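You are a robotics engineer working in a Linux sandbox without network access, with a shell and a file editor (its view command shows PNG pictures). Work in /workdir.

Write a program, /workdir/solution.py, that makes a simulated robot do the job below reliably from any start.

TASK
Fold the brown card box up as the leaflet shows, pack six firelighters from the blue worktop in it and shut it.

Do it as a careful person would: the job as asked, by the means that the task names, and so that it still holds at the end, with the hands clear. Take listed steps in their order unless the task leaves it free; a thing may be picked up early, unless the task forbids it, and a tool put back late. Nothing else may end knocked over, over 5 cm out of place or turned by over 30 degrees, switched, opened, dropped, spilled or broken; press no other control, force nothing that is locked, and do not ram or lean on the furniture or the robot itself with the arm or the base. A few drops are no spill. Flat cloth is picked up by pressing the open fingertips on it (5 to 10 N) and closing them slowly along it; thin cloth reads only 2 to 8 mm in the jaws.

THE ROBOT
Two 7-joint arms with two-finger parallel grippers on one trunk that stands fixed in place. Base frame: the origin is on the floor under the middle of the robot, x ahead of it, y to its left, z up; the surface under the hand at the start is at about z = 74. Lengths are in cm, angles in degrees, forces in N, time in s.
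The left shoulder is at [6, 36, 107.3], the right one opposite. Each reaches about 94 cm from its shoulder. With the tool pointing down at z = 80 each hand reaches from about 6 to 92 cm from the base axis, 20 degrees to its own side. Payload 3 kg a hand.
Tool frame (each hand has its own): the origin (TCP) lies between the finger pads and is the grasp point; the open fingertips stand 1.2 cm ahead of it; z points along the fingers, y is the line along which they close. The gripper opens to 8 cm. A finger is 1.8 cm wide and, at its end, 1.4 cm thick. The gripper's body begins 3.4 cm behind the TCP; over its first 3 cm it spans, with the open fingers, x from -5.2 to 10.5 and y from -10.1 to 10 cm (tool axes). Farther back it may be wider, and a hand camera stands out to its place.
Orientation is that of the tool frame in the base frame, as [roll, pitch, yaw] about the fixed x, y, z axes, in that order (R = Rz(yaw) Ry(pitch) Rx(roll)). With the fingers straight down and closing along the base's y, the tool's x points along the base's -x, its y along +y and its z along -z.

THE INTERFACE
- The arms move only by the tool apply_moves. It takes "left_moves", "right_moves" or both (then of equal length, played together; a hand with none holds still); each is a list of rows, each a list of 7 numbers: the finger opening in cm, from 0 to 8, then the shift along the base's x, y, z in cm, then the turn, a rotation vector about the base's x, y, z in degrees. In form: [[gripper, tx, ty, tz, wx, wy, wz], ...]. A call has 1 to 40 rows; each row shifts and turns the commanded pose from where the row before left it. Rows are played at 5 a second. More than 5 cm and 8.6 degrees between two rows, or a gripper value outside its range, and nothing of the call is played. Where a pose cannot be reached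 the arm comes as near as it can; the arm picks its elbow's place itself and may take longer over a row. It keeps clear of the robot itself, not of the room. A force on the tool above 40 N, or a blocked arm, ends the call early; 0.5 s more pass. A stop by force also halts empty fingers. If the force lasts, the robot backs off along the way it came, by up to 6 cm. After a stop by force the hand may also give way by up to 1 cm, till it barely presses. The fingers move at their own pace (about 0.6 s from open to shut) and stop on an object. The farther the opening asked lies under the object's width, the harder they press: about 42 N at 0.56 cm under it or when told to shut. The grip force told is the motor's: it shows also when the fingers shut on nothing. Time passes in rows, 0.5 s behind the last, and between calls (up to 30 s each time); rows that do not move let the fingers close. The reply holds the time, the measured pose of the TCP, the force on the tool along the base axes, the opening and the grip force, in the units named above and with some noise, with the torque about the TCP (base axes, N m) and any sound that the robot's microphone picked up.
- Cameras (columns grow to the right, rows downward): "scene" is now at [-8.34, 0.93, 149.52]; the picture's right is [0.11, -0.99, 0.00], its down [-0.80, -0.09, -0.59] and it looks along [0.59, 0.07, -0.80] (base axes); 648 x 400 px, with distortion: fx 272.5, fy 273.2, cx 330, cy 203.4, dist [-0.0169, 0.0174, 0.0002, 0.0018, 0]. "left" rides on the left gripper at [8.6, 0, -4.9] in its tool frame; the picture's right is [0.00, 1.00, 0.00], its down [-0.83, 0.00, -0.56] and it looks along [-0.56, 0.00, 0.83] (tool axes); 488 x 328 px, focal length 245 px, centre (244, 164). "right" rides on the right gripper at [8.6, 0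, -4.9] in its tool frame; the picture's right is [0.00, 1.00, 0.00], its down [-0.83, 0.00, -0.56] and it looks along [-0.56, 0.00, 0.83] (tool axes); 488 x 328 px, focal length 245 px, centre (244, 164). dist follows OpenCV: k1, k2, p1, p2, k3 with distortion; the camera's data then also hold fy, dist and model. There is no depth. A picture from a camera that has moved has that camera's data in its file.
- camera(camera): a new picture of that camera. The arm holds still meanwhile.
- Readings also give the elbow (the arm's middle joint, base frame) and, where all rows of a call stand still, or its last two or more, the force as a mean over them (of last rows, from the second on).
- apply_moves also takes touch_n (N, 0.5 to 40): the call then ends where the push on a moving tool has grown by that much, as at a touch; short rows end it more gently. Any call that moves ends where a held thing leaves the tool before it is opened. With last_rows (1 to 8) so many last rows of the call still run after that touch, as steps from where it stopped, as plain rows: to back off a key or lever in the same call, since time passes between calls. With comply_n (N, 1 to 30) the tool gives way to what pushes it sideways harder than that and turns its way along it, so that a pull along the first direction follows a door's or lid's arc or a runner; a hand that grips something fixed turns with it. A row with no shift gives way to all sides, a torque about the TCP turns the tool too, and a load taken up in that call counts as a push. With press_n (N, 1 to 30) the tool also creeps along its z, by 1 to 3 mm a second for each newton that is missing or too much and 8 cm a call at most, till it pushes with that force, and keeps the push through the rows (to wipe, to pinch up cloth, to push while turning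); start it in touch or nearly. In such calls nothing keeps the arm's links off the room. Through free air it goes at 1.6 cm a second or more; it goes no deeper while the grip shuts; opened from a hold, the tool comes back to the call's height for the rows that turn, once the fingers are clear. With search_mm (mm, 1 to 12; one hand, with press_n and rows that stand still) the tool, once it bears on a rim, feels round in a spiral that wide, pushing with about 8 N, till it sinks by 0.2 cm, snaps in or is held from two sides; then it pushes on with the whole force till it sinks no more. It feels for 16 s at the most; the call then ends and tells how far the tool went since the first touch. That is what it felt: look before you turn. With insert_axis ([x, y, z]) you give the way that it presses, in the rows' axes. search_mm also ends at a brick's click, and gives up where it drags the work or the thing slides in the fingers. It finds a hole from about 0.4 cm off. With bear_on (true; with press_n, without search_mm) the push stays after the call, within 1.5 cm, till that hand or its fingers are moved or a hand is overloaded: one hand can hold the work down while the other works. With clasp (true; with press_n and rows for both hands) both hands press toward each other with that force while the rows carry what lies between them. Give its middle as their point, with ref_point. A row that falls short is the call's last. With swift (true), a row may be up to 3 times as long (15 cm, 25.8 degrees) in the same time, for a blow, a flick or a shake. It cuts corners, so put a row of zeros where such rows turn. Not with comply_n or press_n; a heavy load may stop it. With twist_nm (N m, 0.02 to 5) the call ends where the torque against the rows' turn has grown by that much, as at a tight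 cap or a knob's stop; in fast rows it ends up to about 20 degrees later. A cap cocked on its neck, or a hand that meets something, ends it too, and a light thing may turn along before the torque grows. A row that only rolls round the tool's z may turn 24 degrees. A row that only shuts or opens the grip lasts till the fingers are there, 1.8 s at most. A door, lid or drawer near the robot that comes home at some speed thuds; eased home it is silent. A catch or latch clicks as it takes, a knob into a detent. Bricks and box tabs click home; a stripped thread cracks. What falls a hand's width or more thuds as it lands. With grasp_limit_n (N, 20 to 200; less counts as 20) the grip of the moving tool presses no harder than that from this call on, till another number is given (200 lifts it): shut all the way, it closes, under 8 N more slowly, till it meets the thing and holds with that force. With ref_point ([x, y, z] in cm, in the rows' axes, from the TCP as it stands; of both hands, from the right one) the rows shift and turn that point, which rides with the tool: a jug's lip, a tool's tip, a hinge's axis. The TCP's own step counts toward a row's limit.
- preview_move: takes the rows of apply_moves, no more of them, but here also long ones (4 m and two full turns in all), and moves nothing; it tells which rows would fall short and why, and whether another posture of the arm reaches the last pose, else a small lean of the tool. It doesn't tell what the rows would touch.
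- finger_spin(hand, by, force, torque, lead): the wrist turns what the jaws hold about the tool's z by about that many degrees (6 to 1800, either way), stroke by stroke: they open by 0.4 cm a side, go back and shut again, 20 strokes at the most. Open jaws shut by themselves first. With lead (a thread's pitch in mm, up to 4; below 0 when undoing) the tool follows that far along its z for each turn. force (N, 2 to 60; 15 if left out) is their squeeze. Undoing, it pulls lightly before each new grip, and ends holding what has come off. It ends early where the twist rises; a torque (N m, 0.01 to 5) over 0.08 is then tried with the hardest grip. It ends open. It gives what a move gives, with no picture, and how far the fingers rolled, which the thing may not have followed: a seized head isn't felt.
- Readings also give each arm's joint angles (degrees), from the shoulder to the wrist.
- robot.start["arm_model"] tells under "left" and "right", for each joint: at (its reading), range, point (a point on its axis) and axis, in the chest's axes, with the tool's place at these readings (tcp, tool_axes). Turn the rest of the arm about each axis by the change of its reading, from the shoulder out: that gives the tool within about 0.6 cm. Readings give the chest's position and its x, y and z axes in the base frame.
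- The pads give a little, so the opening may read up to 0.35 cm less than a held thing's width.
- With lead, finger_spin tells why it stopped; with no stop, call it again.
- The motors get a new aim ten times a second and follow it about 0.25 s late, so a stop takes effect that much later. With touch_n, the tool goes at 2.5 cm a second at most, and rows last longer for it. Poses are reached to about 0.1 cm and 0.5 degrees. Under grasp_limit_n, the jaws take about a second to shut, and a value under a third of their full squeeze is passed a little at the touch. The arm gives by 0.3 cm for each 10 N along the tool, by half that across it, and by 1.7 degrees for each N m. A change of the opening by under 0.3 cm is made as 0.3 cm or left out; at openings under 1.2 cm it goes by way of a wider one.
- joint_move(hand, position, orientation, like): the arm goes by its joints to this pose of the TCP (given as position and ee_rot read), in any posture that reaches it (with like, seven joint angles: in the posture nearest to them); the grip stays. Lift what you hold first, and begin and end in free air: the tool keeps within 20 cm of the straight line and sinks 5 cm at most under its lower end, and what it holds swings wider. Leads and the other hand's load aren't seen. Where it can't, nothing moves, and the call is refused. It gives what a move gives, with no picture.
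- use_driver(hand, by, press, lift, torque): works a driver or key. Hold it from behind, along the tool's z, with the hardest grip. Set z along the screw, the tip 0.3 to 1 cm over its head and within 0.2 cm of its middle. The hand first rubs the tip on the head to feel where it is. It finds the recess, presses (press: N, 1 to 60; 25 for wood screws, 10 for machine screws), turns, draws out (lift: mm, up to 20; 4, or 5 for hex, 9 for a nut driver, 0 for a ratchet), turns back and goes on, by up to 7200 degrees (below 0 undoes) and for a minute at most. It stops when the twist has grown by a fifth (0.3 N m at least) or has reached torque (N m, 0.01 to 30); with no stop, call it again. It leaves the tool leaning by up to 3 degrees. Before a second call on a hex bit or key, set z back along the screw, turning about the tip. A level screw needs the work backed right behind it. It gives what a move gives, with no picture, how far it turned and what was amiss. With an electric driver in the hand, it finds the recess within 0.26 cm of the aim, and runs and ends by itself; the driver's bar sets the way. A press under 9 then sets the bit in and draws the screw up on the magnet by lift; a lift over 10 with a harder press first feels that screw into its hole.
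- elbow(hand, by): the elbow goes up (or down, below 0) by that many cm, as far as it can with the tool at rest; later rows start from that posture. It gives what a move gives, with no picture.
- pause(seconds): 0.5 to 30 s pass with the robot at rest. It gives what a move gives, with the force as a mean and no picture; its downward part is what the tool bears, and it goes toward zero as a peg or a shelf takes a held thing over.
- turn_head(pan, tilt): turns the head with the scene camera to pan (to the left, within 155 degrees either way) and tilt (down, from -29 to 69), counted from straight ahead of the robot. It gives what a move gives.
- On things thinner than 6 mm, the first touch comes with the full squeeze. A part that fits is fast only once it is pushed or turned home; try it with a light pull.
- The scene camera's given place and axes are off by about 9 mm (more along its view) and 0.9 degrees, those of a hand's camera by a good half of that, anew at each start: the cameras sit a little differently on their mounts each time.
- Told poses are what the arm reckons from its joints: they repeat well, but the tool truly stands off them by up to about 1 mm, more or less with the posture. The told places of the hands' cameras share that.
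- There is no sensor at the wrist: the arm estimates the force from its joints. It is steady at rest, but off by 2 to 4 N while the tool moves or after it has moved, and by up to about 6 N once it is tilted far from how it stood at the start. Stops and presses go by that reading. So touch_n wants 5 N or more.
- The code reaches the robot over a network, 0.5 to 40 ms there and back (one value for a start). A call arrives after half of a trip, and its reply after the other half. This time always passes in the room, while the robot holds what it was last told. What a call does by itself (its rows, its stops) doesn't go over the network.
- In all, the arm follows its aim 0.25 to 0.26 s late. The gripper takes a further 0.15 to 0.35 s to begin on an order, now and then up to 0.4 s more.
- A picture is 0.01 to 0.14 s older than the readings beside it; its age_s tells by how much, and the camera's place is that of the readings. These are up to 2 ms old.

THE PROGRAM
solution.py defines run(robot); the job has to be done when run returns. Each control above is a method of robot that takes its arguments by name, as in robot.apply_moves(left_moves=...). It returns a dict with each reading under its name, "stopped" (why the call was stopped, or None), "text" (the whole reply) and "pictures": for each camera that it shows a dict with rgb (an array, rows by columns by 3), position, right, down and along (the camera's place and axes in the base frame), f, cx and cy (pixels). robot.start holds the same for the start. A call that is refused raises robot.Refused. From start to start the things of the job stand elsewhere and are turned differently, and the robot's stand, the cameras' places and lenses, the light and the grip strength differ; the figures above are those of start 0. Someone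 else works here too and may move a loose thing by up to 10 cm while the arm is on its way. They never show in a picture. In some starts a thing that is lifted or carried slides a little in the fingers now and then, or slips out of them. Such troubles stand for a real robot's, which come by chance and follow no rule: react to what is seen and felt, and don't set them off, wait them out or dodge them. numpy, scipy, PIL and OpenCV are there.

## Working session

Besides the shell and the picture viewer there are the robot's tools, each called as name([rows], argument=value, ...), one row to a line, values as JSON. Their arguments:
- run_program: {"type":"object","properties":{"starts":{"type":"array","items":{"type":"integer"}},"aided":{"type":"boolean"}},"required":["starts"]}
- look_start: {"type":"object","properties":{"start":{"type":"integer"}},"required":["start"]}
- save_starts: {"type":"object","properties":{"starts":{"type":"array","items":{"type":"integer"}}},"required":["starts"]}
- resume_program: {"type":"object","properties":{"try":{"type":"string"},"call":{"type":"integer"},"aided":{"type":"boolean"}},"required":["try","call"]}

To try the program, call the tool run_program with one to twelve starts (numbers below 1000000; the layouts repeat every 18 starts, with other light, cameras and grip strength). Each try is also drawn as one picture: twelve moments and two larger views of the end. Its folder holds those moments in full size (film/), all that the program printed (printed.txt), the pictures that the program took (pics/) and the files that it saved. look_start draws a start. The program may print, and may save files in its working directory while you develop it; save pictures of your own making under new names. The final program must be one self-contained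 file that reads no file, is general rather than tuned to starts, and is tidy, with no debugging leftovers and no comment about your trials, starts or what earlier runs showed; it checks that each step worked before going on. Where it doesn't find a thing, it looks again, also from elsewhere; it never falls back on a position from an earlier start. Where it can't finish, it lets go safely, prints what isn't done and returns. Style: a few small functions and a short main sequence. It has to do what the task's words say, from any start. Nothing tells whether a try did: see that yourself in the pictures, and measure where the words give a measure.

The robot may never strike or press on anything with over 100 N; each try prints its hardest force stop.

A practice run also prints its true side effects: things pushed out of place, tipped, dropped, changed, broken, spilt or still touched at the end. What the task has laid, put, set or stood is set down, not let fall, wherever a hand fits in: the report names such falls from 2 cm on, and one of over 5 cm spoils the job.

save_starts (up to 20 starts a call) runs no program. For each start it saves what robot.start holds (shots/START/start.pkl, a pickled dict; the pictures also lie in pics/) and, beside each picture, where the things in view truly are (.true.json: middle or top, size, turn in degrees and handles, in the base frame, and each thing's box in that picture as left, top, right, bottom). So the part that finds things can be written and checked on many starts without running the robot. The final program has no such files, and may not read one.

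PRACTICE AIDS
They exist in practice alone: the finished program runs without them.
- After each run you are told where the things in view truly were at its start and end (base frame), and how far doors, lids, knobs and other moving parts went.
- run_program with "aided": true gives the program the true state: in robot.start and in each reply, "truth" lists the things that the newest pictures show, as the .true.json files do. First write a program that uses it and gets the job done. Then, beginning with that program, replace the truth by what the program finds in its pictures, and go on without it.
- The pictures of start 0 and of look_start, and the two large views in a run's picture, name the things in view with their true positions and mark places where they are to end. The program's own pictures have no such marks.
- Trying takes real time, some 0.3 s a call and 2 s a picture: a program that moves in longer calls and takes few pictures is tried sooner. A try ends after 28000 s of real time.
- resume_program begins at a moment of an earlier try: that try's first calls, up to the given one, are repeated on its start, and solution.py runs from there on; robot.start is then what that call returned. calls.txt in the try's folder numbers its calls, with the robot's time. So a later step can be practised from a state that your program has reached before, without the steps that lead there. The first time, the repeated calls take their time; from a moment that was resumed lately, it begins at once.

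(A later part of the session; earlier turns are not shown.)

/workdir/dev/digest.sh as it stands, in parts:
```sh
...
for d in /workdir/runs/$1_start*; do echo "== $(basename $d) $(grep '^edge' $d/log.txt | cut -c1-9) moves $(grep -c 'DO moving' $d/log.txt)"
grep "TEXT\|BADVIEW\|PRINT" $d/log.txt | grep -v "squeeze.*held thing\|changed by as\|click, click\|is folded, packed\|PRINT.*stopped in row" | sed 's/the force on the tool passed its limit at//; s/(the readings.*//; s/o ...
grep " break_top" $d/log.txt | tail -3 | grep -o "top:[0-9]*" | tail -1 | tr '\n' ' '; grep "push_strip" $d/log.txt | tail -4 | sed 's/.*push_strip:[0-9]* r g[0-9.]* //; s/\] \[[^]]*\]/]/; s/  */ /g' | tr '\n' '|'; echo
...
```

run_program(starts=[36,38,39,40,42,43,46,47,55,77,1234,50001], aided=true)

```text
start 36: the program ran to its end; ended at 1645 s after 824 calls; force stops 0; side effects: none; picture: runs/071_start36/film.png
truly, at the start (base frame, cm): brown card box middle [46.7, -3.9, 74.1], turned -89.0 degrees; firelighter middle [53.0, 23.5, 75.3], turned 40.0 degrees; brown card box inside top [46.9, -3.9, 74.3], turned -89.0 degrees; firelighter middle [55.4, -31.7, 75.3], turned 83.0 degrees; firelighter middle [44.1, 21.3, 75.3], turned -89.0 degrees; firelighter middle [40.4, 34.0, 75.3], turned -60.0 degrees; firelighter middle [42.8, -21.9, 75.3], turned 54.0 degrees; firelighter middle [52.6, -22.6, 75.3], turned 177.0 degrees; brown card box right side middle [46.8, -15.0, 74.1], turned to 0.0 degrees (shut 90.0, open 0.0); brown card box right back ear middle [55.9, -14.8, 74.1], turned to 0.0 degrees (shut 90.0, open 0.0); brown card box right front ear middle [37.6, -15.1, 74.1], turned to 0.0 degrees (shut 90.0, open 0.0); brown card box right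 lid wing middle [64.8, -13.8, 74.1], turned to 0.0 degrees (shut 90.0, open 0.0); brown card box back wall middle [55.8, -3.8, 74.1], turned to -0.0 degrees (shut 90.0, open 0.0); brown card box front wall middle [37.6, -4.0, 74.1], turned to -0.0 degrees (shut 90.0, open 0.0); brown card box left back ear middle [55.6, 7.3, 74.1], turned to 0.0 degrees (shut 90.0, open 0.0); brown card box wall top middle [35.3, -4.0, 74.1], turned to -0.0 degrees (shut 90.0, open 0.0)
truly, at the end (base frame, cm): brown card box inside top [45.0, 6.1, 74.3], turned 180.0 degrees; brown card box wall top middle [45.0, 13.1, 78.1], turned to 85.9 degrees (shut 90.0, open 0.0); brown card box front wall middle [45.0, 13.5, 76.1], turned to 89.2 degrees (shut 90.0, open 0.0); brown card box inner wall middle [45.0, 12.8, 76.2], turned to 93.0 degrees (shut 90.0, open 0.0); brown card box lid flap middle [45.0, 12.3, 76.5], turned to 87.2 degrees (shut 90.0, open 0.0); brown card box lid middle [45.0, 5.6, 78.0], turned to 92.4 degrees (shut 90.0, open 0.0); brown card box left side middle [54.2, 6.3, 76.1], turned to 89.5 degrees (shut 90.0, open 0.0); brown card box right lid wing middle [36.4, 5.9, 76.6], turned to 93.8 degrees (shut 90.0, open 0.0); brown card box right side middle [35.8, 6.3, 76.1], turned to 88.9 degrees (shut 90.0, open 0.0)
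truly, parts that move: brown card box right side turns from 90 (shut) to 0 (open) degrees: 0 at the start, 0 to 151.2 on the way, 88.9 at the end; brown card box right back ear turns from 90 (shut) to 0 (open) degrees: 0 at the start, -40.4 to 138.8 on the way, 89.3 at the end; brown card box right front ear turns from 90 (shut) to 0 (open) degrees: 0 at the start, -39.8 to 140.5 on the way, 89.5 at the end; brown card box right lid wing turns from 90 (shut) to 0 (open) degrees: 0 at the start, 0 to 157.9 on the way, 93.8 at the end; brown card box back wall turns from 90 (shut) to 0 (open) degrees: -0 at the start, -0.5 to 90.6 on the way, 87.8 at the end; brown card box front wall turns from 90 (shut) to 0 (open) degrees: -0 at the start, -0.1 to 90.6 on the way, 89.2 at the end; brown card box left back ear turns from 90 (shut) to 0 (open) degrees: 0 at the start, -32 to 139.6 on the way, 89.3 at the end; brown card box wall top turns from 90 (shut) to 0 (open) degrees: -0 at the start, -0.1 to 96.7 on the way, 85.9 at the end
The box is folded, packed and shut.

start 38: the program ran to its end; ended at 1653 s after 880 calls; force stops 2, the hardest at 40 N; side effects: none; picture: runs/071_start38/film.png
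truly, at the start (base frame, cm): brown card box middle [60.9, 5.2, 74.1], turned -72.0 degrees; firelighter middle [51.8, 25.0, 75.3], turned -93.0 degrees; brown card box inside top [61.1, 5.3, 74.3], turned -72.0 degrees; firelighter middle [68.0, 23.0, 75.3], turned 10.0 degrees; firelighter middle [51.7, -29.8, 75.3], turned 122.0 degrees; firelighter middle [76.9, -24.0, 75.3], turned 140.0 degrees; firelighter middle [54.6, -19.5, 75.3], turned 68.0 degrees; firelighter middle [62.2, 30.8, 75.3], turned -58.0 degrees; brown card box right front ear middle [55.6, -8.2, 74.1], turned to 0.0 degrees (shut 90.0, open 0.0); brown card box right side middle [64.4, -5.3, 74.1], turned to 0.0 degrees (shut 90.0, open 0.0); brown card box inner wall middle [48.0, 0.9, 74.1], turned to 0.0 degrees (shut 90.0, open 0.0); brown card box wall top middle [50.1, 1.6, 74.1], turned to -0.0 degrees (shut 90.0, open 0.0); brown card box left side middle [57.4, 15.8, 74.1], turned to 0.0 degrees (shut 90.0, open 0.0); brown card box left front ear middle [48.7, 12.9, 74.1], turned to 0.0 degrees (shut 90.0, open 0.0); brown card box front wall middle [52.3, 2.4, 74.1], turned to -0.0 degrees (shut 90.0, open 0.0); brown card box left back ear middle [66.0, 18.6, 74.1], turned to 0.0 degrees (shut 90.0, open 0.0)
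truly, at the end (base frame, cm): brown card box inside top [54.0, 6.2, 74.3], turned 180.0 degrees; brown card box wall top middle [54.0, 13.2, 78.1], turned to 88.4 degrees (shut 90.0, open 0.0); brown card box front wall middle [54.0, 13.6, 76.1], turned to 89.2 degrees (shut 90.0, open 0.0); brown card box lid flap middle [54.0, 12.4, 76.7], turned to 86.6 degrees (shut 90.0, open 0.0); brown card box inner wall middle [54.0, 12.8, 76.2], turned to 90.6 degrees (shut 90.0, open 0.0); brown card box lid middle [54.0, 5.6, 78.2], turned to 92.4 degrees (shut 90.0, open 0.0); brown card box right lid wing middle [45.3, 5.9, 76.7], turned to 92.6 degrees (shut 90.0, open 0.0); brown card box right side middle [44.8, 6.4, 76.1], turned to 89.5 degrees (shut 90.0, open 0.0); brown card box left side middle [63.1, 6.4, 76.1], turned to 90.3 degrees (shut 90.0, open 0.0)
truly, parts that move: brown card box right front ear turns from 90 (shut) to 0 (open) degrees: 0 at the start, -59.8 to 140 on the way, 89.5 at the end; brown card box right side turns from 90 (shut) to 0 (open) degrees: 0 at the start, 0 to 156.9 on the way, 89.5 at the end; brown card box inner wall turns from 90 (shut) to 0 (open) degrees: 0 at the start, -0.7 to 108.5 on the way, 90.6 at the end; brown card box wall top turns from 90 (shut) to 0 (open) degrees: -0 at the start, -0.6 to 98.7 on the way, 88.4 at the end; brown card box left side turns from 90 (shut) to 0 (open) degrees: 0 at the start, 0 to 151.2 on the way, 90.3 at the end; brown card box left front ear turns from 90 (shut) to 0 (open) degrees: 0 at the start, -39.2 to 139.5 on the way, 89.5 at the end; brown card box front wall turns from 90 (shut) to 0 (open) degrees: -0 at the start, -1.2 to 91.1 on the way, 89.2 at the end; brown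 card box left back ear turns from 90 (shut) to 0 (open) degrees: 0 at the start, -39.8 to 141.1 on the way, 89.3 at the end
raising the left side: the fingers missed their hold
lifting the front wall: the fingers missed their hold
The box is folded, packed and shut.

start 39: the program ran to its end; ended at 1624 s after 823 calls; force stops 0; side effects: none; picture: runs/071_start39/film.png
truly, at the start (base frame, cm): brown card box middle [49.4, -4.7, 74.1], turned 70.0 degrees; firelighter middle [49.4, 20.2, 75.3], turned -69.0 degrees; brown card box inside top [49.2, -4.6, 74.3], turned 70.0 degrees; firelighter middle [66.7, 19.2, 75.3], turned 3.0 degrees; firelighter middle [67.5, -15.4, 75.3], turned 150.0 degrees; firelighter middle [40.8, -25.5, 75.3], turned 81.0 degrees; firelighter middle [38.8, -34.0, 75.3], turned 102.0 degrees; firelighter middle [60.4, 31.1, 75.3], turned -47.0 degrees; brown card box left front ear middle [54.3, -18.3, 74.1], turned to 0.0 degrees (shut 90.0, open 0.0); brown card box inner wall middle [62.2, -9.3, 74.1], turned to 0.0 degrees (shut 90.0, open 0.0); brown card box wall top middle [60.1, -8.6, 74.1], turned to -0.0 degrees (shut 90.0, open 0.0); brown card box left side middle [45.6, -15.2, 74.1], turned to 0.0 degrees (shut 90.0, open 0.0); brown card box front wall middle [58.0, -7.8, 74.1], turned to -0.0 degrees (shut 90.0, open 0.0); brown card box left back ear middle [37.1, -12.1, 74.1], turned to 0.0 degrees (shut 90.0, open 0.0); brown card box right front ear middle [61.8, 2.6, 74.1], turned to -0.0 degrees (shut 90.0, open 0.0); brown card box back wall middle [40.8, -1.6, 74.1], turned to -0.0 degrees (shut 90.0, open 0.0)
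truly, at the end (base frame, cm): brown card box inside top [44.8, 6.3, 74.3], turned -179.0 degrees; brown card box wall top middle [44.8, 13.3, 78.1], turned to 86.7 degrees (shut 90.0, open 0.0); brown card box front wall middle [44.8, 13.7, 76.1], turned to 89.2 degrees (shut 90.0, open 0.0); brown card box inner wall middle [44.8, 12.9, 76.2], turned to 92.2 degrees (shut 90.0, open 0.0); brown card box lid flap middle [44.8, 12.5, 76.3], turned to 86.3 degrees (shut 90.0, open 0.0); brown card box left side middle [53.9, 6.5, 76.1], turned to 92.0 degrees (shut 90.0, open 0.0); brown card box left lid wing middle [53.5, 6.1, 76.5], turned to 90.0 degrees (shut 90.0, open 0.0); brown card box lid middle [44.8, 5.8, 78.0], turned to 93.3 degrees (shut 90.0, open 0.0); brown card box right lid wing middle [36.3, 6.0, 76.5], turned to 95.1 degrees (shut 90.0, open 0.0); brown card box right side middle [35.7, 6.4, 76.1], turned to 89.1 degrees (shut 90.0, open 0.0)
truly, parts that move: brown card box left front ear turns from 90 (shut) to 0 (open) degrees: 0 at the start, -31.3 to 140.1 on the way, 89.5 at the end; brown card box inner wall turns from 90 (shut) to 0 (open) degrees: 0 at the start, 0 to 108.8 on the way, 92.2 at the end; brown card box wall top turns from 90 (shut) to 0 (open) degrees: -0 at the start, -0.1 to 97.9 on the way, 86.7 at the end; brown card box left side turns from 90 (shut) to 0 (open) degrees: 0 at the start, 0 to 149.1 on the way, 92 at the end; brown card box front wall turns from 90 (shut) to 0 (open) degrees: -0 at the start, -0.5 to 90.6 on the way, 89.2 at the end; brown card box left back ear turns from 90 (shut) to 0 (open) degrees: 0 at the start, -32 to 139.8 on the way, 89.4 at the end; brown card box right front ear turns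 from 90 (shut) to 0 (open) degrees: -0 at the start, -25.4 to 140.1 on the way, 89.5 at the end; brown card box back wall turns from 90 (shut) to 0 (open) degrees: -0 at the start, -0.5 to 90.6 on the way, 87.5 at the end
The box is folded, packed and shut.

start 40: the program ran to its end; ended at 1595 s after 805 calls; force stops 0; side effects: none; picture: runs/071_start40/film.png
truly, at the start (base frame, cm): brown card box middle [50.7, 4.7, 74.1], turned -70.0 degrees; firelighter middle [46.5, 28.1, 75.3], turned -120.0 degrees; brown card box inside top [50.9, 4.7, 74.3], turned -70.0 degrees; firelighter middle [65.4, 29.4, 75.3], turned -4.0 degrees; firelighter middle [41.3, -16.6, 75.3], turned 78.0 degrees; firelighter middle [55.2, -16.5, 75.3], turned 135.0 degrees; firelighter middle [45.9, 43.0, 75.3], turned -59.0 degrees; firelighter middle [48.1, -24.5, 75.3], turned 71.0 degrees; brown card box left back ear middle [55.4, 18.2, 74.1], turned to 0.0 degrees (shut 90.0, open 0.0); brown card box left lid wing middle [64.1, 20.4, 74.1], turned to 0.0 degrees (shut 90.0, open 0.0); brown card box left side middle [46.9, 15.1, 74.1], turned to 0.0 degrees (shut 90.0, open 0.0); brown card box right back ear middle [63.1, -2.6, 74.1], turned to 0.0 degrees (shut 90.0, open 0.0); brown card box right side middle [54.6, -5.7, 74.1], turned to 0.0 degrees (shut 90.0, open 0.0); brown card box right lid wing middle [71.1, 1.4, 74.1], turned to 0.0 degrees (shut 90.0, open 0.0); brown card box back wall middle [59.3, 7.8, 74.1], turned to -0.0 degrees (shut 90.0, open 0.0); brown card box lid middle [67.4, 10.8, 74.1], turned to 0.0 degrees (shut 90.0, open 0.0)
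truly, at the end (base frame, cm): brown card box inside top [45.1, 5.6, 74.3], turned -179.0 degrees; brown card box wall top middle [44.9, 12.6, 78.1], turned to 86.4 degrees (shut 90.0, open 0.0); brown card box front wall middle [44.9, 13.0, 76.1], turned to 89.2 degrees (shut 90.0, open 0.0); brown card box inner wall middle [44.9, 12.2, 76.2], turned to 92.5 degrees (shut 90.0, open 0.0); brown card box lid flap middle [44.9, 11.8, 76.5], turned to 87.3 degrees (shut 90.0, open 0.0); brown card box left side middle [54.2, 6.0, 76.1], turned to 89.4 degrees (shut 90.0, open 0.0); brown card box lid middle [45.1, 5.1, 78.0], turned to 92.2 degrees (shut 90.0, open 0.0)
truly, parts that move: brown card box left back ear turns from 90 (shut) to 0 (open) degrees: 0 at the start, -27.7 to 139.9 on the way, 89.3 at the end; brown card box left lid wing turns from 90 (shut) to 0 (open) degrees: 0 at the start, 0 to 156.2 on the way, 90.1 at the end; brown card box left side turns from 90 (shut) to 0 (open) degrees: 0 at the start, 0 to 147.6 on the way, 89.4 at the end; brown card box right back ear turns from 90 (shut) to 0 (open) degrees: 0 at the start, -35.5 to 139.7 on the way, 89.3 at the end; brown card box right side turns from 90 (shut) to 0 (open) degrees: 0 at the start, 0 to 150 on the way, 88.9 at the end; brown card box right lid wing turns from 90 (shut) to 0 (open) degrees: 0 at the start, 0 to 157.6 on the way, 93.7 at the end; brown card box back wall turns from 90 (shut) to 0 (open) degrees: -0 at the start, -0.4 to 90.6 on the way, 88 at the end; brown card box lid turns from 90 (shut) to 0 (open) degrees: 0 at the start, -0.6 to 92.2 on the way, 92.2 at the end
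The box is folded, packed and shut.

start 42: the program ran to its end; ended at 1615 s after 822 calls; force stops 0; side effects: none; picture: runs/071_start42/film.png
truly, at the start (base frame, cm): brown card box middle [53.0, -2.3, 74.1], turned -71.0 degrees; firelighter middle [63.0, 18.0, 75.3], turned 10.0 degrees; brown card box inside top [53.1, -2.2, 74.3], turned -71.0 degrees; firelighter middle [50.6, 16.1, 75.3], turned -88.0 degrees; firelighter middle [63.6, 24.9, 75.3], turned -76.0 degrees; firelighter middle [75.6, -21.0, 75.3], turned 178.0 degrees; firelighter middle [50.5, -23.9, 75.3], turned 73.0 degrees; firelighter middle [44.3, -31.2, 75.3], turned 84.0 degrees; brown card box right front ear middle [48.0, -15.8, 74.1], turned to 0.0 degrees (shut 90.0, open 0.0); brown card box left lid wing middle [66.5, 13.3, 74.1], turned to 0.0 degrees (shut 90.0, open 0.0); brown card box right side middle [56.7, -12.8, 74.1], turned to 0.0 degrees (shut 90.0, open 0.0); brown card box left back ear middle [57.8, 11.2, 74.1], turned to 0.0 degrees (shut 90.0, open 0.0); brown card box right back ear middle [65.2, -9.7, 74.1], turned to 0.0 degrees (shut 90.0, open 0.0); brown card box lid middle [69.7, 3.6, 74.1], turned to 0.0 degrees (shut 90.0, open 0.0); brown card box lid flap middle [77.4, 6.3, 74.1], turned to 0.0 degrees (shut 90.0, open 0.0); brown card box back wall middle [61.6, 0.7, 74.1], turned to -0.0 degrees (shut 90.0, open 0.0)
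truly, at the end (base frame, cm): brown card box middle [49.0, 6.1, 74.1], turned -180.0 degrees; brown card box inside top [49.0, 5.9, 74.3], turned -180.0 degrees; brown card box wall top middle [49.0, 12.9, 78.1], turned to 86.3 degrees (shut 90.0, open 0.0); brown card box front wall middle [49.0, 13.3, 76.1], turned to 89.2 degrees (shut 90.0, open 0.0); brown card box inner wall middle [49.0, 12.5, 76.2], turned to 92.6 degrees (shut 90.0, open 0.0); brown card box lid flap middle [49.0, 12.2, 76.5], turned to 88.5 degrees (shut 90.0, open 0.0); brown card box lid middle [49.0, 5.5, 78.0], turned to 91.4 degrees (shut 90.0, open 0.0); brown card box left side middle [58.1, 6.1, 76.1], turned to 90.3 degrees (shut 90.0, open 0.0); brown card box right lid wing middle [40.4, 5.7, 76.6], turned to 94.3 degrees (shut 90.0, open 0.0); brown card box right side middle [39.8, 6.1, 76.1], turned to 88.9 degrees (shut 90.0, open 0.0)
truly, parts that move: brown card box right front ear turns from 90 (shut) to 0 (open) degrees: 0 at the start, -28.2 to 140.1 on the way, 89.5 at the end; brown card box left lid wing turns from 90 (shut) to 0 (open) degrees: 0 at the start, 0 to 157.2 on the way, 89.9 at the end; brown card box right side turns from 90 (shut) to 0 (open) degrees: 0 at the start, 0 to 148.3 on the way, 88.9 at the end; brown card box left back ear turns from 90 (shut) to 0 (open) degrees: 0 at the start, -41.2 to 138.4 on the way, 89.4 at the end; brown card box right back ear turns from 90 (shut) to 0 (open) degrees: 0 at the start, -28.9 to 138.9 on the way, 89.4 at the end; brown card box lid turns from 90 (shut) to 0 (open) degrees: 0 at the start, -0.6 to 91.4 on the way, 91.4 at the end; brown card box lid flap turns from 90 (shut) to 0 (open) degrees: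 0 at the start, 0 to 117.2 on the way, 88.5 at the end; brown card box back wall turns from 90 (shut) to 0 (open) degrees: -0 at the start, -0.3 to 90.6 on the way, 88.9 at the end
The box is folded, packed and shut.

start 43: the program ran to its end; ended at 1651 s after 850 calls; force stops 1, the hardest at 40 N; side effects: none; picture: runs/071_start43/film.png
truly, at the start (base frame, cm): brown card box middle [50.7, -0.8, 74.1], turned -89.0 degrees; firelighter middle [53.0, 22.3, 75.3], turned 29.0 degrees; brown card box inside top [50.9, -0.8, 74.3], turned -89.0 degrees; firelighter middle [38.4, -24.3, 75.3], turned 92.0 degrees; firelighter middle [43.3, 19.4, 75.3], turned -62.0 degrees; firelighter middle [65.6, -23.8, 75.3], turned -169.0 degrees; firelighter middle [38.0, -33.2, 75.3], turned 148.0 degrees; firelighter middle [37.5, 27.9, 75.3], turned -32.0 degrees; brown card box left back ear middle [59.6, 10.4, 74.1], turned to 0.0 degrees (shut 90.0, open 0.0); brown card box left lid wing middle [68.6, 9.6, 74.1], turned to 0.0 degrees (shut 90.0, open 0.0); brown card box left side middle [50.6, 10.3, 74.1], turned to 0.0 degrees (shut 90.0, open 0.0); brown card box back wall middle [59.9, -0.7, 74.1], turned to -0.0 degrees (shut 90.0, open 0.0); brown card box right back ear middle [59.9, -11.8, 74.1], turned to 0.0 degrees (shut 90.0, open 0.0); brown card box left front ear middle [41.3, 10.1, 74.1], turned to 0.0 degrees (shut 90.0, open 0.0); brown card box lid middle [68.5, -0.6, 74.1], turned to 0.0 degrees (shut 90.0, open 0.0); leaflet middle [89.4, 5.2, 87.3], turned -91.0 degrees
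truly, at the end (base frame, cm): brown card box inside top [45.0, 6.1, 74.3], turned -180.0 degrees; brown card box wall top middle [45.0, 13.1, 78.1], turned to 87.4 degrees (shut 90.0, open 0.0); brown card box front wall middle [45.0, 13.4, 76.1], turned to 89.2 degrees (shut 90.0, open 0.0); brown card box inner wall middle [45.0, 12.7, 76.2], turned to 91.5 degrees (shut 90.0, open 0.0); brown card box lid flap middle [45.0, 12.3, 76.5], turned to 86.0 degrees (shut 90.0, open 0.0); brown card box left side middle [54.1, 6.3, 76.1], turned to 90.5 degrees (shut 90.0, open 0.0); brown card box lid middle [45.0, 5.5, 78.0], turned to 93.2 degrees (shut 90.0, open 0.0); brown card box right lid wing middle [36.4, 5.8, 76.6], turned to 94.7 degrees (shut 90.0, open 0.0)
truly, parts that move: brown card box left back ear turns from 90 (shut) to 0 (open) degrees: 0 at the start, -31.6 to 139.4 on the way, 89.3 at the end; brown card box left lid wing turns from 90 (shut) to 0 (open) degrees: 0 at the start, 0 to 158.8 on the way, 90 at the end; brown card box left side turns from 90 (shut) to 0 (open) degrees: 0 at the start, 0 to 149 on the way, 90.5 at the end; brown card box back wall turns from 90 (shut) to 0 (open) degrees: -0 at the start, -0.5 to 90.6 on the way, 86.8 at the end; brown card box right back ear turns from 90 (shut) to 0 (open) degrees: 0 at the start, -30 to 139.3 on the way, 89.2 at the end; brown card box left front ear turns from 90 (shut) to 0 (open) degrees: 0 at the start, -30.9 to 141.1 on the way, 89.5 at the end; brown card box lid turns from 90 (shut) to 0 (open) degrees: 0 at the start, -0.6 to 93.2 on the way, 93.2 at the end; brown card box right side turns from 90 (shut) to 0 (open) degrees: 0 at the start, 0 to 148.6 on the way, 89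 at the end
raising the right side: the fingers missed their hold
The box is folded, packed and shut.

start 46: the program ran to its end; ended at 1604 s after 822 calls; force stops 0; side effects: none; picture: runs/071_start46/film.png
truly, at the start (base frame, cm): brown card box middle [51.5, 1.6, 74.1], turned -101.0 degrees; firelighter middle [66.8, 17.7, 75.3], turned 21.0 degrees; brown card box inside top [51.7, 1.6, 74.3], turned -101.0 degrees; firelighter middle [56.6, -24.5, 75.3], turned 129.0 degrees; firelighter middle [47.6, -28.9, 75.3], turned 96.0 degrees; firelighter middle [38.1, 23.3, 75.3], turned -6.0 degrees; firelighter middle [45.9, 21.9, 75.3], turned -106.0 degrees; firelighter middle [36.9, -24.3, 75.3], turned 97.0 degrees; brown card box left side middle [53.7, 12.5, 74.1], turned to 0.0 degrees (shut 90.0, open 0.0); brown card box left back ear middle [62.5, 10.8, 74.1], turned to 0.0 degrees (shut 90.0, open 0.0); brown card box left front ear middle [44.6, 14.3, 74.1], turned to 0.0 degrees (shut 90.0, open 0.0); brown card box left lid wing middle [71.1, 8.1, 74.1], turned to 0.0 degrees (shut 90.0, open 0.0); brown card box right back ear middle [58.3, -11.0, 74.1], turned to 0.0 degrees (shut 90.0, open 0.0); brown card box right lid wing middle [67.2, -11.8, 74.1], turned to 0.0 degrees (shut 90.0, open 0.0); brown card box back wall middle [60.5, -0.1, 74.1], turned to -0.0 degrees (shut 90.0, open 0.0); brown card box front wall middle [42.6, 3.4, 74.1], turned to -0.0 degrees (shut 90.0, open 0.0)
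truly, at the end (base frame, cm): brown card box inside top [44.9, 5.7, 74.3], turned -179.0 degrees; brown card box wall top middle [44.9, 12.7, 78.1], turned to 87.4 degrees (shut 90.0, open 0.0); brown card box front wall middle [44.9, 13.1, 76.1], turned to 89.2 degrees (shut 90.0, open 0.0); brown card box inner wall middle [44.9, 12.3, 76.2], turned to 91.6 degrees (shut 90.0, open 0.0); brown card box lid flap middle [44.9, 11.9, 76.4], turned to 85.4 degrees (shut 90.0, open 0.0); brown card box left side middle [54.1, 6.0, 76.1], turned to 89.2 degrees (shut 90.0, open 0.0); brown card box lid middle [44.9, 5.2, 78.0], turned to 93.9 degrees (shut 90.0, open 0.0)
truly, parts that move: brown card box left side turns from 90 (shut) to 0 (open) degrees: 0 at the start, 0 to 148.6 on the way, 89.2 at the end; brown card box left back ear turns from 90 (shut) to 0 (open) degrees: 0 at the start, -29.9 to 140.1 on the way, 89.2 at the end; brown card box left front ear turns from 90 (shut) to 0 (open) degrees: 0 at the start, -29.3 to 139.6 on the way, 89.5 at the end; brown card box left lid wing turns from 90 (shut) to 0 (open) degrees: 0 at the start, 0 to 160.1 on the way, 89.9 at the end; brown card box right back ear turns from 90 (shut) to 0 (open) degrees: 0 at the start, -34.8 to 140.1 on the way, 89.2 at the end; brown card box right lid wing turns from 90 (shut) to 0 (open) degrees: 0 at the start, 0 to 156.5 on the way, 92.7 at the end; brown card box back wall turns from 90 (shut) to 0 (open) degrees: -0 at the start, -0.4 to 90.6 on the way, 86.8 at the end; brown card box front wall turns from 90 (shut) to 0 (open) degrees: -0 at the start, -1.1 to 90.6 on the way, 89.2 at the end
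The box is folded, packed and shut.

start 47: the program ran to its end; ended at 1578 s after 819 calls; force stops 0; side effects: none; picture: runs/071_start47/film.png
truly, at the start (base frame, cm): brown card box middle [53.4, -3.1, 74.1], turned -94.0 degrees; firelighter middle [52.0, 16.4, 75.3], turned -101.0 degrees; brown card box inside top [53.5, -3.1, 74.3], turned -94.0 degrees; firelighter middle [56.8, -39.9, 75.3], turned 70.0 degrees; firelighter middle [57.3, 26.7, 75.3], turned -15.0 degrees; firelighter middle [53.0, -25.2, 75.3], turned 50.0 degrees; firelighter middle [59.1, 17.8, 75.3], turned 7.0 degrees; firelighter middle [66.7, -20.6, 75.3], turned 137.0 degrees; brown card box left front ear middle [45.0, 8.6, 74.1], turned to 0.0 degrees (shut 90.0, open 0.0); brown card box left side middle [54.2, 8.0, 74.1], turned to 0.0 degrees (shut 90.0, open 0.0); brown card box right back ear middle [61.6, -14.8, 74.1], turned to 0.0 degrees (shut 90.0, open 0.0); brown card box right side middle [52.5, -14.2, 74.1], turned to 0.0 degrees (shut 90.0, open 0.0); brown card box left back ear middle [63.2, 7.3, 74.1], turned to 0.0 degrees (shut 90.0, open 0.0); brown card box right lid wing middle [70.5, -14.6, 74.1], turned to 0.0 degrees (shut 90.0, open 0.0); brown card box front wall middle [44.3, -2.4, 74.1], turned to -0.0 degrees (shut 90.0, open 0.0); brown card box wall top middle [42.0, -2.3, 74.1], turned to -0.0 degrees (shut 90.0, open 0.0)
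truly, at the end (base frame, cm): brown card box wall top middle [48.9, 12.8, 78.1], turned to 86.4 degrees (shut 90.0, open 0.0); brown card box front wall middle [48.9, 13.1, 76.1], turned to 89.2 degrees (shut 90.0, open 0.0); brown card box lid flap middle [48.9, 11.9, 76.8], turned to 86.9 degrees (shut 90.0, open 0.0); brown card box inner wall middle [48.9, 12.4, 76.2], turned to 92.5 degrees (shut 90.0, open 0.0); brown card box lid middle [48.8, 5.2, 78.2], turned to 92.0 degrees (shut 90.0, open 0.0); brown card box left side middle [58.0, 5.8, 76.1], turned to 89.3 degrees (shut 90.0, open 0.0); brown card box right lid wing middle [40.2, 5.5, 76.8], turned to 92.6 degrees (shut 90.0, open 0.0); brown card box right side middle [39.7, 6.0, 76.1], turned to 88.9 degrees (shut 90.0, open 0.0)
truly, parts that move: brown card box left front ear turns from 90 (shut) to 0 (open) degrees: 0 at the start, -30.9 to 138.2 on the way, 89.5 at the end; brown card box left side turns from 90 (shut) to 0 (open) degrees: 0 at the start, 0 to 149 on the way, 89.3 at the end; brown card box right back ear turns from 90 (shut) to 0 (open) degrees: 0 at the start, -30.9 to 139.4 on the way, 89.2 at the end; brown card box right side turns from 90 (shut) to 0 (open) degrees: 0 at the start, 0 to 148.8 on the way, 88.9 at the end; brown card box left back ear turns from 90 (shut) to 0 (open) degrees: 0 at the start, -31.6 to 139.7 on the way, 89.2 at the end; brown card box right lid wing turns from 90 (shut) to 0 (open) degrees: 0 at the start, 0 to 155.9 on the way, 92.6 at the end; brown card box front wall turns from 90 (shut) to 0 (open) degrees: -0 at the start, -0.9 to 91 on the way, 89.2 at the end; brown card box wall top turns from 90 (shut) to 0 (open) degrees: -0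 at the start, -0.1 to 98 on the way, 86.4 at the end
The box is folded, packed and shut.

start 55: the program ran to its end; ended at 1676 s after 854 calls; force stops 1, the hardest at 40 N; side effects: none; picture: runs/071_start55/film.png
truly, at the start (base frame, cm): brown card box middle [46.3, -0.4, 74.1], turned -125.0 degrees; firelighter middle [37.2, 35.0, 75.3], turned -6.0 degrees; brown card box inside top [46.5, -0.5, 74.3], turned -125.0 degrees; firelighter middle [37.4, 24.2, 75.3], turned -78.0 degrees; firelighter middle [58.5, -30.3, 75.3], turned 84.0 degrees; firelighter middle [50.2, -28.5, 75.3], turned 168.0 degrees; firelighter middle [32.3, -26.0, 75.3], turned 84.0 degrees; firelighter middle [45.2, 28.1, 75.3], turned 3.0 degrees; brown card box left front ear middle [45.0, 14.0, 74.1], turned to 0.0 degrees (shut 90.0, open 0.0); brown card box left side middle [52.7, 8.8, 74.1], turned to 0.0 degrees (shut 90.0, open 0.0); brown card box right back ear middle [47.4, -14.6, 74.1], turned to 0.0 degrees (shut 90.0, open 0.0); brown card box right lid wing middle [55.3, -19.0, 74.1], turned to 0.0 degrees (shut 90.0, open 0.0); brown card box front wall middle [38.8, 4.8, 74.1], turned to -0.0 degrees (shut 90.0, open 0.0); brown card box wall top middle [36.9, 6.1, 74.1], turned to -0.0 degrees (shut 90.0, open 0.0); brown card box inner wall middle [35.1, 7.4, 74.1], turned to 0.0 degrees (shut 90.0, open 0.0); brown card box right side middle [40.0, -9.5, 74.1], turned to 0.0 degrees (shut 90.0, open 0.0)
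truly, at the end (base frame, cm): brown card box inside top [45.0, 6.2, 74.3], turned 179.0 degrees; brown card box wall top middle [45.0, 13.2, 78.1], turned to 85.9 degrees (shut 90.0, open 0.0); brown card box front wall middle [45.0, 13.5, 76.1], turned to 89.2 degrees (shut 90.0, open 0.0); brown card box inner wall middle [45.0, 12.8, 76.2], turned to 93.0 degrees (shut 90.0, open 0.0); brown card box lid flap middle [45.0, 12.4, 76.6], turned to 88.3 degrees (shut 90.0, open 0.0); brown card box lid middle [45.0, 5.7, 78.1], turned to 91.3 degrees (shut 90.0, open 0.0); brown card box left side middle [54.1, 6.2, 76.1], turned to 90.5 degrees (shut 90.0, open 0.0); brown card box right lid wing middle [36.3, 6.1, 76.6], turned to 92.2 degrees (shut 90.0, open 0.0); brown card box right side middle [35.8, 6.4, 76.1], turned to 88.8 degrees (shut 90.0, open 0.0)
truly, parts that move: brown card box left front ear turns from 90 (shut) to 0 (open) degrees: 0 at the start, -40.2 to 141.3 on the way, 89.5 at the end; brown card box left side turns from 90 (shut) to 0 (open) degrees: 0 at the start, 0 to 151.5 on the way, 90.5 at the end; brown card box right back ear turns from 90 (shut) to 0 (open) degrees: 0 at the start, -30.7 to 137.5 on the way, 89.3 at the end; brown card box right lid wing turns from 90 (shut) to 0 (open) degrees: 0 at the start, 0 to 155.3 on the way, 92.2 at the end; brown card box front wall turns from 90 (shut) to 0 (open) degrees: -0 at the start, -0.1 to 90.8 on the way, 89.2 at the end; brown card box wall top turns from 90 (shut) to 0 (open) degrees: -0 at the start, -0.1 to 97.5 on the way, 85.9 at the end; brown card box inner wall turns from 90 (shut) to 0 (open) degrees: 0 at the start, 0 to 109.1 on the way, 93 at the end; brown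 card box right side turns from 90 (shut) to 0 (open) degrees: 0 at the start, 0 to 148.8 on the way, 88.8 at the end
raising the right side: the fingers missed their hold
The box is folded, packed and shut.

start 77: the program ran to its end; ended at 1656 s after 826 calls; force stops 0; side effects: none; picture: runs/071_start77/film.png
truly, at the start (base frame, cm): brown card box middle [49.6, 12.4, 74.1], turned -109.0 degrees; firelighter middle [54.6, 40.4, 75.3], turned -25.0 degrees; brown card box inside top [49.7, 12.3, 74.3], turned -109.0 degrees; firelighter middle [43.0, -6.9, 75.3], turned 58.0 degrees; firelighter middle [63.8, 30.2, 75.3], turned 50.0 degrees; firelighter middle [42.1, 31.7, 75.3], turned -68.0 degrees; firelighter middle [58.3, -9.6, 75.3], turned 127.0 degrees; firelighter middle [49.3, -25.4, 75.3], turned 105.0 degrees; brown card box left front ear middle [44.5, 25.9, 74.1], turned to 0.0 degrees (shut 90.0, open 0.0); brown card box left side middle [53.2, 22.9, 74.1], turned to 0.0 degrees (shut 90.0, open 0.0); brown card box front wall middle [40.9, 15.4, 74.1], turned to -0.0 degrees (shut 90.0, open 0.0); brown card box wall top middle [38.8, 16.1, 74.1], turned to -0.0 degrees (shut 90.0, open 0.0); brown card box inner wall middle [36.7, 16.9, 74.1], turned to 0.0 degrees (shut 90.0, open 0.0); brown card box right side middle [45.9, 1.9, 74.1], turned to 0.0 degrees (shut 90.0, open 0.0); brown card box left back ear middle [61.7, 19.9, 74.1], turned to 0.0 degrees (shut 90.0, open 0.0); brown card box right front ear middle [37.2, 4.9, 74.1], turned to 0.0 degrees (shut 90.0, open 0.0)
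truly, at the end (base frame, cm): brown card box inside top [45.0, 6.5, 74.3], turned 180.0 degrees; brown card box wall top middle [45.0, 13.5, 78.1], turned to 87.9 degrees (shut 90.0, open 0.0); brown card box front wall middle [45.0, 13.9, 76.1], turned to 89.2 degrees (shut 90.0, open 0.0); brown card box inner wall middle [45.0, 13.1, 76.2], turned to 91.0 degrees (shut 90.0, open 0.0); brown card box lid flap middle [45.0, 12.7, 76.5], turned to 86.0 degrees (shut 90.0, open 0.0); brown card box lid middle [45.0, 6.0, 78.1], turned to 93.2 degrees (shut 90.0, open 0.0); brown card box left side middle [54.1, 6.6, 76.1], turned to 90.8 degrees (shut 90.0, open 0.0); brown card box right lid wing middle [36.3, 6.3, 76.6], turned to 92.7 degrees (shut 90.0, open 0.0); brown card box right side middle [35.8, 6.8, 76.1], turned to 88.9 degrees (shut 90.0, open 0.0)
truly, parts that move: brown card box left front ear turns from 90 (shut) to 0 (open) degrees: 0 at the start, -29.3 to 140.6 on the way, 89.5 at the end; brown card box left side turns from 90 (shut) to 0 (open) degrees: 0 at the start, 0 to 148.6 on the way, 90.8 at the end; brown card box front wall turns from 90 (shut) to 0 (open) degrees: -0 at the start, -0.1 to 90.7 on the way, 89.2 at the end; brown card box wall top turns from 90 (shut) to 0 (open) degrees: -0 at the start, -0.1 to 97.9 on the way, 87.9 at the end; brown card box inner wall turns from 90 (shut) to 0 (open) degrees: 0 at the start, 0 to 109 on the way, 91 at the end; brown card box right side turns from 90 (shut) to 0 (open) degrees: 0 at the start, 0 to 152.1 on the way, 88.9 at the end; brown card box left back ear turns from 90 (shut) to 0 (open) degrees: 0 at the start, -30 to 138.1 on the way, 89.3 at the end; brown card box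 right front ear turns from 90 (shut) to 0 (open) degrees: 0 at the start, -43 to 141.6 on the way, 89.5 at the end
The box is folded, packed and shut.

start 1234: the program ran to its end; ended at 1721 s after 871 calls; force stops 1, the hardest at 40 N; side effects: none; picture: runs/071_start1234/film.png
truly, at the start (base frame, cm): brown card box middle [51.5, 1.6, 74.1], turned -101.0 degrees; firelighter middle [66.8, 17.8, 75.3], turned 21.0 degrees; brown card box inside top [51.7, 1.6, 74.3], turned -101.0 degrees; firelighter middle [56.6, -24.5, 75.3], turned 129.0 degrees; firelighter middle [47.6, -28.9, 75.3], turned 96.0 degrees; firelighter middle [38.1, 23.3, 75.3], turned -6.0 degrees; firelighter middle [45.9, 21.9, 75.3], turned -106.0 degrees; firelighter middle [36.9, -24.3, 75.3], turned 97.0 degrees; brown card box right back ear middle [58.3, -11.0, 74.1], turned to 0.0 degrees (shut 90.0, open 0.0); brown card box right lid wing middle [67.2, -11.8, 74.1], turned to 0.0 degrees (shut 90.0, open 0.0); brown card box left side middle [53.7, 12.5, 74.1], turned to 0.0 degrees (shut 90.0, open 0.0); brown card box left back ear middle [62.5, 10.8, 74.1], turned to 0.0 degrees (shut 90.0, open 0.0); brown card box right side middle [49.4, -9.3, 74.1], turned to 0.0 degrees (shut 90.0, open 0.0); brown card box left front ear middle [44.6, 14.3, 74.1], turned to 0.0 degrees (shut 90.0, open 0.0); brown card box left lid wing middle [71.1, 8.1, 74.1], turned to 0.0 degrees (shut 90.0, open 0.0); brown card box back wall middle [60.5, -0.1, 74.1], turned to -0.0 degrees (shut 90.0, open 0.0)
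truly, at the end (base frame, cm): brown card box inside top [45.0, 6.4, 74.3], turned -180.0 degrees; brown card box wall top middle [45.0, 13.4, 78.1], turned to 85.4 degrees (shut 90.0, open 0.0); brown card box front wall middle [45.0, 13.8, 76.1], turned to 89.2 degrees (shut 90.0, open 0.0); brown card box lid flap middle [45.0, 12.7, 76.6], turned to 88.1 degrees (shut 90.0, open 0.0); brown card box inner wall middle [45.0, 13.1, 76.2], turned to 93.5 degrees (shut 90.0, open 0.0); brown card box lid middle [45.0, 6.0, 78.1], turned to 91.4 degrees (shut 90.0, open 0.0); brown card box left side middle [54.2, 6.6, 76.1], turned to 89.9 degrees (shut 90.0, open 0.0); brown card box right lid wing middle [36.5, 6.2, 76.7], turned to 96.0 degrees (shut 90.0, open 0.0); brown card box right side middle [35.8, 6.6, 76.1], turned to 88.8 degrees (shut 90.0, open 0.0)
truly, parts that move: brown card box right back ear turns from 90 (shut) to 0 (open) degrees: 0 at the start, -27.4 to 138.4 on the way, 89.3 at the end; brown card box right lid wing turns from 90 (shut) to 0 (open) degrees: 0 at the start, 0 to 161.4 on the way, 96 at the end; brown card box left side turns from 90 (shut) to 0 (open) degrees: 0 at the start, 0 to 150 on the way, 89.9 at the end; brown card box left back ear turns from 90 (shut) to 0 (open) degrees: 0 at the start, -35.2 to 139.6 on the way, 89.4 at the end; brown card box right side turns from 90 (shut) to 0 (open) degrees: 0 at the start, 0 to 147.4 on the way, 88.8 at the end; brown card box left front ear turns from 90 (shut) to 0 (open) degrees: 0 at the start, -34.6 to 141.6 on the way, 89.5 at the end; brown card box left lid wing turns from 90 (shut) to 0 (open) degrees: 0 at the start, 0 to 157.7 on the way, 90.2 at the end; brown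 card box back wall turns from 90 (shut) to 0 (open) degrees: -0 at the start, -0.5 to 90.6 on the way, 88.1 at the end
raising the right side: the fingers missed their hold
The box is folded, packed and shut.

start 50001: the program ran to its end; ended at 1625 s after 833 calls; force stops 1, the hardest at 40 N; side effects: none; picture: runs/071_start50001/film.png
truly, at the start (base frame, cm): brown card box middle [44.9, -5.6, 74.1], turned -73.0 degrees; firelighter middle [32.9, -26.1, 75.3], turned 30.0 degrees; brown card box inside top [45.0, -5.5, 74.3], turned -73.0 degrees; firelighter middle [57.8, -32.8, 75.3], turned 117.0 degrees; firelighter middle [53.1, 25.8, 75.3], turned 41.0 degrees; firelighter middle [53.0, -22.6, 75.3], turned 174.0 degrees; firelighter middle [36.3, 34.7, 75.3], turned -46.0 degrees; firelighter middle [33.2, 26.2, 75.3], turned -52.0 degrees; brown card box right side middle [48.0, -16.2, 74.1], turned to 0.0 degrees (shut 90.0, open 0.0); brown card box right back ear middle [56.7, -13.6, 74.1], turned to 0.0 degrees (shut 90.0, open 0.0); brown card box right front ear middle [39.2, -18.9, 74.1], turned to 0.0 degrees (shut 90.0, open 0.0); brown card box right lid wing middle [65.0, -10.2, 74.1], turned to 0.0 degrees (shut 90.0, open 0.0); brown card box back wall middle [53.6, -3.0, 74.1], turned to -0.0 degrees (shut 90.0, open 0.0); brown card box front wall middle [36.1, -8.2, 74.1], turned to -0.0 degrees (shut 90.0, open 0.0); brown card box wall top middle [33.9, -8.8, 74.1], turned to -0.0 degrees (shut 90.0, open 0.0); brown card box lid middle [61.9, -0.5, 74.1], turned to 0.0 degrees (shut 90.0, open 0.0)
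truly, at the end (base frame, cm): brown card box inside top [45.1, 5.6, 74.3], turned -180.0 degrees; brown card box wall top middle [45.0, 12.7, 78.1], turned to 84.9 degrees (shut 90.0, open 0.0); brown card box front wall middle [45.0, 13.0, 76.1], turned to 89.2 degrees (shut 90.0, open 0.0); brown card box inner wall middle [45.0, 12.3, 76.2], turned to 94.0 degrees (shut 90.0, open 0.0); brown card box lid flap middle [45.0, 11.9, 76.6], turned to 87.7 degrees (shut 90.0, open 0.0); brown card box lid middle [45.1, 5.2, 78.1], turned to 91.8 degrees (shut 90.0, open 0.0); brown card box left side middle [54.2, 5.9, 76.1], turned to 90.5 degrees (shut 90.0, open 0.0)
truly, parts that move: brown card box right side turns from 90 (shut) to 0 (open) degrees: 0 at the start, 0 to 146.9 on the way, 88.8 at the end; brown card box right back ear turns from 90 (shut) to 0 (open) degrees: 0 at the start, -25.9 to 140.8 on the way, 89.3 at the end; brown card box right front ear turns from 90 (shut) to 0 (open) degrees: 0 at the start, -25.4 to 140.4 on the way, 89.5 at the end; brown card box right lid wing turns from 90 (shut) to 0 (open) degrees: 0 at the start, 0 to 158.2 on the way, 94 at the end; brown card box back wall turns from 90 (shut) to 0 (open) degrees: -0 at the start, -0.1 to 90.6 on the way, 88 at the end; brown card box front wall turns from 90 (shut) to 0 (open) degrees: -0 at the start, -1.3 to 90.7 on the way, 89.2 at the end; brown card box wall top turns from 90 (shut) to 0 (open) degrees: -0 at the start, -0.1 to 98.1 on the way, 84.9 at the end; brown card box lid turns from 90 (shut) to 0 (open) degrees: 0 at the start, -0.6 to 91.8 on the way, 91.8 at the end
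moving the box: stopped in row 5 (right hand): the force on the tool passed its limit at 40 N (the readings are from after the stop); the commanded pose is now the measured one
The box is folded, packed and shut.
```

```bash
cd /workdir; for d in runs/071_start*; do echo "== $(basename $d) discs-moves $(grep -c DISCS $d/log.txt) odd: $(grep DISCS $d/log.txt | grep -c '\], \[') moves $(grep -c 'DO moving' $d/log.txt) DOs $(grep '^DO' $d/log.txt | grep -vc moving) flap $(grep 'close_lid' $d/log.txt | grep -o 'flap:[0-9]*' | cut -d: -f2 | sort -n | tail -1)"; grep "TEXT\|BADVIEW" $d/log.txt | grep -v "squeeze.*held thing\|changed by as\|click, click" | sed 's/the force on the tool passed its limit at//; s/(the readings.*//' | cut -c1-120; done; grep -h "DISCS" runs/071_start*/log.txt | grep '\], \[' | cut -c1-200 | head
```

```text
== 071_start1234 discs-moves 12 odd: 1 moves 14 DOs 22 flap 107
  TEXT 196 ['scoop:732', 'curl:745'] stopped in row 1 (right hand):  40 N 
== 071_start36 discs-moves 12 odd: 0 moves 13 DOs 20 flap 106
  TEXT 371 ['scoop:736', 'lift_front:826'] stopped in row 6 (right hand): the held thing left the tool; the commanded po
== 071_start38 discs-moves 12 odd: 0 moves 15 DOs 22 flap 103
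  TEXT 148 ['scoop:732', 'curl:745'] stopped in row 1 (right hand):  40 N 
  TEXT 196 ['travel:203', 'rest:211'] left hand out of reach, approached as far as the arm can: row 1 (row 1: joint 5, 6
  TEXT 197 ['travel:203', 'rest:211'] left hand out of reach, approached as far as the arm can: row 3 (row 3: joint 5, 6
  TEXT 198 ['travel:203', 'rest:211'] left hand out of reach, approached as far as the arm can: row 1 (row 1: joint 5, 6
  TEXT 199 ['travel:203', 'rest:211'] left hand out of reach, approached as far as the arm can: row 1 (row 1: joint 5, 6
  TEXT 402 ['scoop:732', 'lift_front:826'] stopped in row 1 (right hand):  40 N 
== 071_start39 discs-moves 12 odd: 2 moves 13 DOs 20 flap 99
== 071_start40 discs-moves 11 odd: 1 moves 13 DOs 20 flap 106
== 071_start42 discs-moves 12 odd: 0 moves 13 DOs 20 flap 107
  TEXT 193 ['scoop:736', 'curl:745'] stopped in row 7 (right hand): the held thing left the tool; the commanded pose is 
== 071_start43 discs-moves 12 odd: 0 moves 14 DOs 21 flap 102
  TEXT 149 ['scoop:736', 'curl:745'] stopped in row 4 (right hand): the held thing left the tool; the commanded pose is 
  TEXT 195 ['scoop:732', 'curl:745'] stopped in row 1 (right hand):  40 N 
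== 071_start46 discs-moves 12 odd: 0 moves 13 DOs 20 flap 100
== 071_start47 discs-moves 12 odd: 0 moves 13 DOs 20 flap 103
== 071_start50001 discs-moves 12 odd: 0 moves 14 DOs 20 flap 107
  TEXT 109 ['drag:662', 'carry:692'] stopped in row 5 (right hand):  40 N 
  TEXT 162 ['scoop:736', 'curl:745'] stopped in row 6 (right hand): the held thing left the tool; the commanded pose is 
== 071_start55 discs-moves 12 odd: 1 moves 14 DOs 21 flap 106
  TEXT 199 ['scoop:732', 'curl:745'] stopped in row 1 (right hand):  40 N 
== 071_start77 discs-moves 12 odd: 1 moves 13 DOs 20 flap 109
  DISCS 794 from [[40.7, 44.1, 75.3], [43.2, -0.1, 75.6]] to [[43.4, 4.8, 75.6], [43.3, 0.2, 75.6]]
  DISCS 729 from [[40.4, -44.1, 75.3], [43.5, 5.3, 75.6], [48.7, 5.4, 75.6], [43.7, 0.5, 75.6]] to [[49.0, -4.7, 75.6], [43.7, 5.0, 75.6], [48.9, 5.1, 75.6], [43.9, 0.2, 75.6]]
  DISCS 746 from [[48.5, -44.1, 75.3], [43.9, 0.2, 75.6]] to [[44.2, -5.0, 75.6], [44.0, -0.1, 75.6]]
  DISCS 728 from [[40.3, -43.9, 75.3], [42.9, -5.3, 75.6], [47.8, -0.5, 75.6], [42.6, 4.6, 75.6], [47.7, 4.7, 75.6]] to [[48.1, -5.6, 75.6], [43.1, -5.6, 75.6], [48.0, -0.8, 75.6], [42.8, 4.3, 75.6], 
  DISCS 777 from [[36.4, 44.0, 75.3], [48.1, -0.1, 75.6]] to [[48.3, 5.1, 75.6], [48.2, 0.2, 75.6]]
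  DISCS 732 from [[43.0, -5.0, 75.6], [48.1, -4.9, 75.6], [42.9, 0.1, 75.6], [40.5, 44.0, 75.3]] to [[43.2, -4.7, 75.6], [48.2, -4.6, 75.6], [43.0, 0.4, 75.6], [48.1, 5.4, 75.6]]
```

```bash
cd /workdir && for d in runs/071_start38 runs/071_start43 runs/071_start55 runs/071_start1234; do for n in $(grep "TEXT.*scoop" $d/log.txt | awk '{print $2}'); do echo "== $d $n"; grep -v "POSTURE\|TEXT" $d/log.txt | awk -v n=$n '($1=="." && $2>=n-2 && $2<=n+1)' | sed 's/  */ /g' | cut -c1-90; done; done
```

```text
== runs/071_start38 148
 . 146 scoop:730 r g5.40 F[-2 0 0] [50.5 0. 74.2 90. ] 
 . 147 scoop:731 r g5.40 F[-1 -2 3] [50.5 0. 74.1 90. ] 
 . 148 scoop:732 r g2.93 F[-2 -1 0] [51.4 0. 74.2 90. ] Ls:7
 . 149 scoop:736 r g0.72 F[-2 0 0] [51.4 0. 74.4 90. ] Ls:41
== runs/071_start38 402
 . 400 scoop:730 r g5.40 F[-1 -2 1] [52.6 7. 74.2 0. ] 
 . 401 scoop:731 r g5.40 F[-2 0 4] [52.6 7. 74.2 0. ] 
 . 402 scoop:732 r g4.03 F[-1 -1 0] [53.6 6.8 74.2 -1. ] 
 . 403 scoop:736 r g0.84 F[-4 -1 3] [54. 6.3 74.1 -3. ] inner:20 top:14 front:6
== runs/071_start43 149
 . 147 scoop:731 r g5.33 F[-3 0 3] [40.4 0. 74.2 89. ] 
 . 148 scoop:732 r g3.48 F[-1 1 8] [40.8 0.1 74.1 89. ] Ls:4
 . 149 scoop:736 r g2.48 F[-2 2 6] [41.2 0. 74.1 89. ] Ls:12
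 . 150 scoop:736 r g0.52 F[-1 0 0] [40.6 -0.1 74.3 90. ] Ls:56
== runs/071_start43 195
 . 193 scoop:730 r g5.59 F[0 0 0] [ 40.4 -0.1 74.2 -90. ] 
 . 194 scoop:731 r g5.59 F[-1 0 3] [ 40.5 -0.1 74.1 -90. ] 
 . 195 scoop:732 r g3.63 F[0 0 0] [ 40.9 -0.1 74.1 270. ] Rs:2
 . 196 scoop:736 r g0.07 F[ 0 0 -2] [ 42.5 -0.3 74.2 269. ] 
== runs/071_start55 199
 . 197 scoop:730 r g5.42 F[-1 0 0] [ 35.4 -0.2 74.2 -90. ] 
 . 198 scoop:731 r g5.42 F[-4 0 4] [ 35.4 -0.2 74.1 -90. ] 
 . 199 scoop:732 r g3.25 F[-2 0 2] [ 35.7 -0.2 74.1 270. ] Rs:9
 . 200 scoop:736 r g0.07 F[-1 1 -1] [ 37.4 -0.4 74.2 268. ] Rs:1
== runs/071_start1234 196
 . 194 scoop:730 r g5.42 F[-2 0 -2] [ 40.3 -0.1 74.2 -90. ] 
 . 195 scoop:731 r g5.42 F[-3 -1 3] [ 40.4 -0.1 74.1 -90. ] 
 . 196 scoop:732 r g3.71 F[-2 0 2] [ 40.7 -0.1 74.1 270. ] Rs:6
 . 197 scoop:736 r g0.00 F[-1 0 -1] [ 42.3 -0.3 74.2 269. ] Rs:1
```

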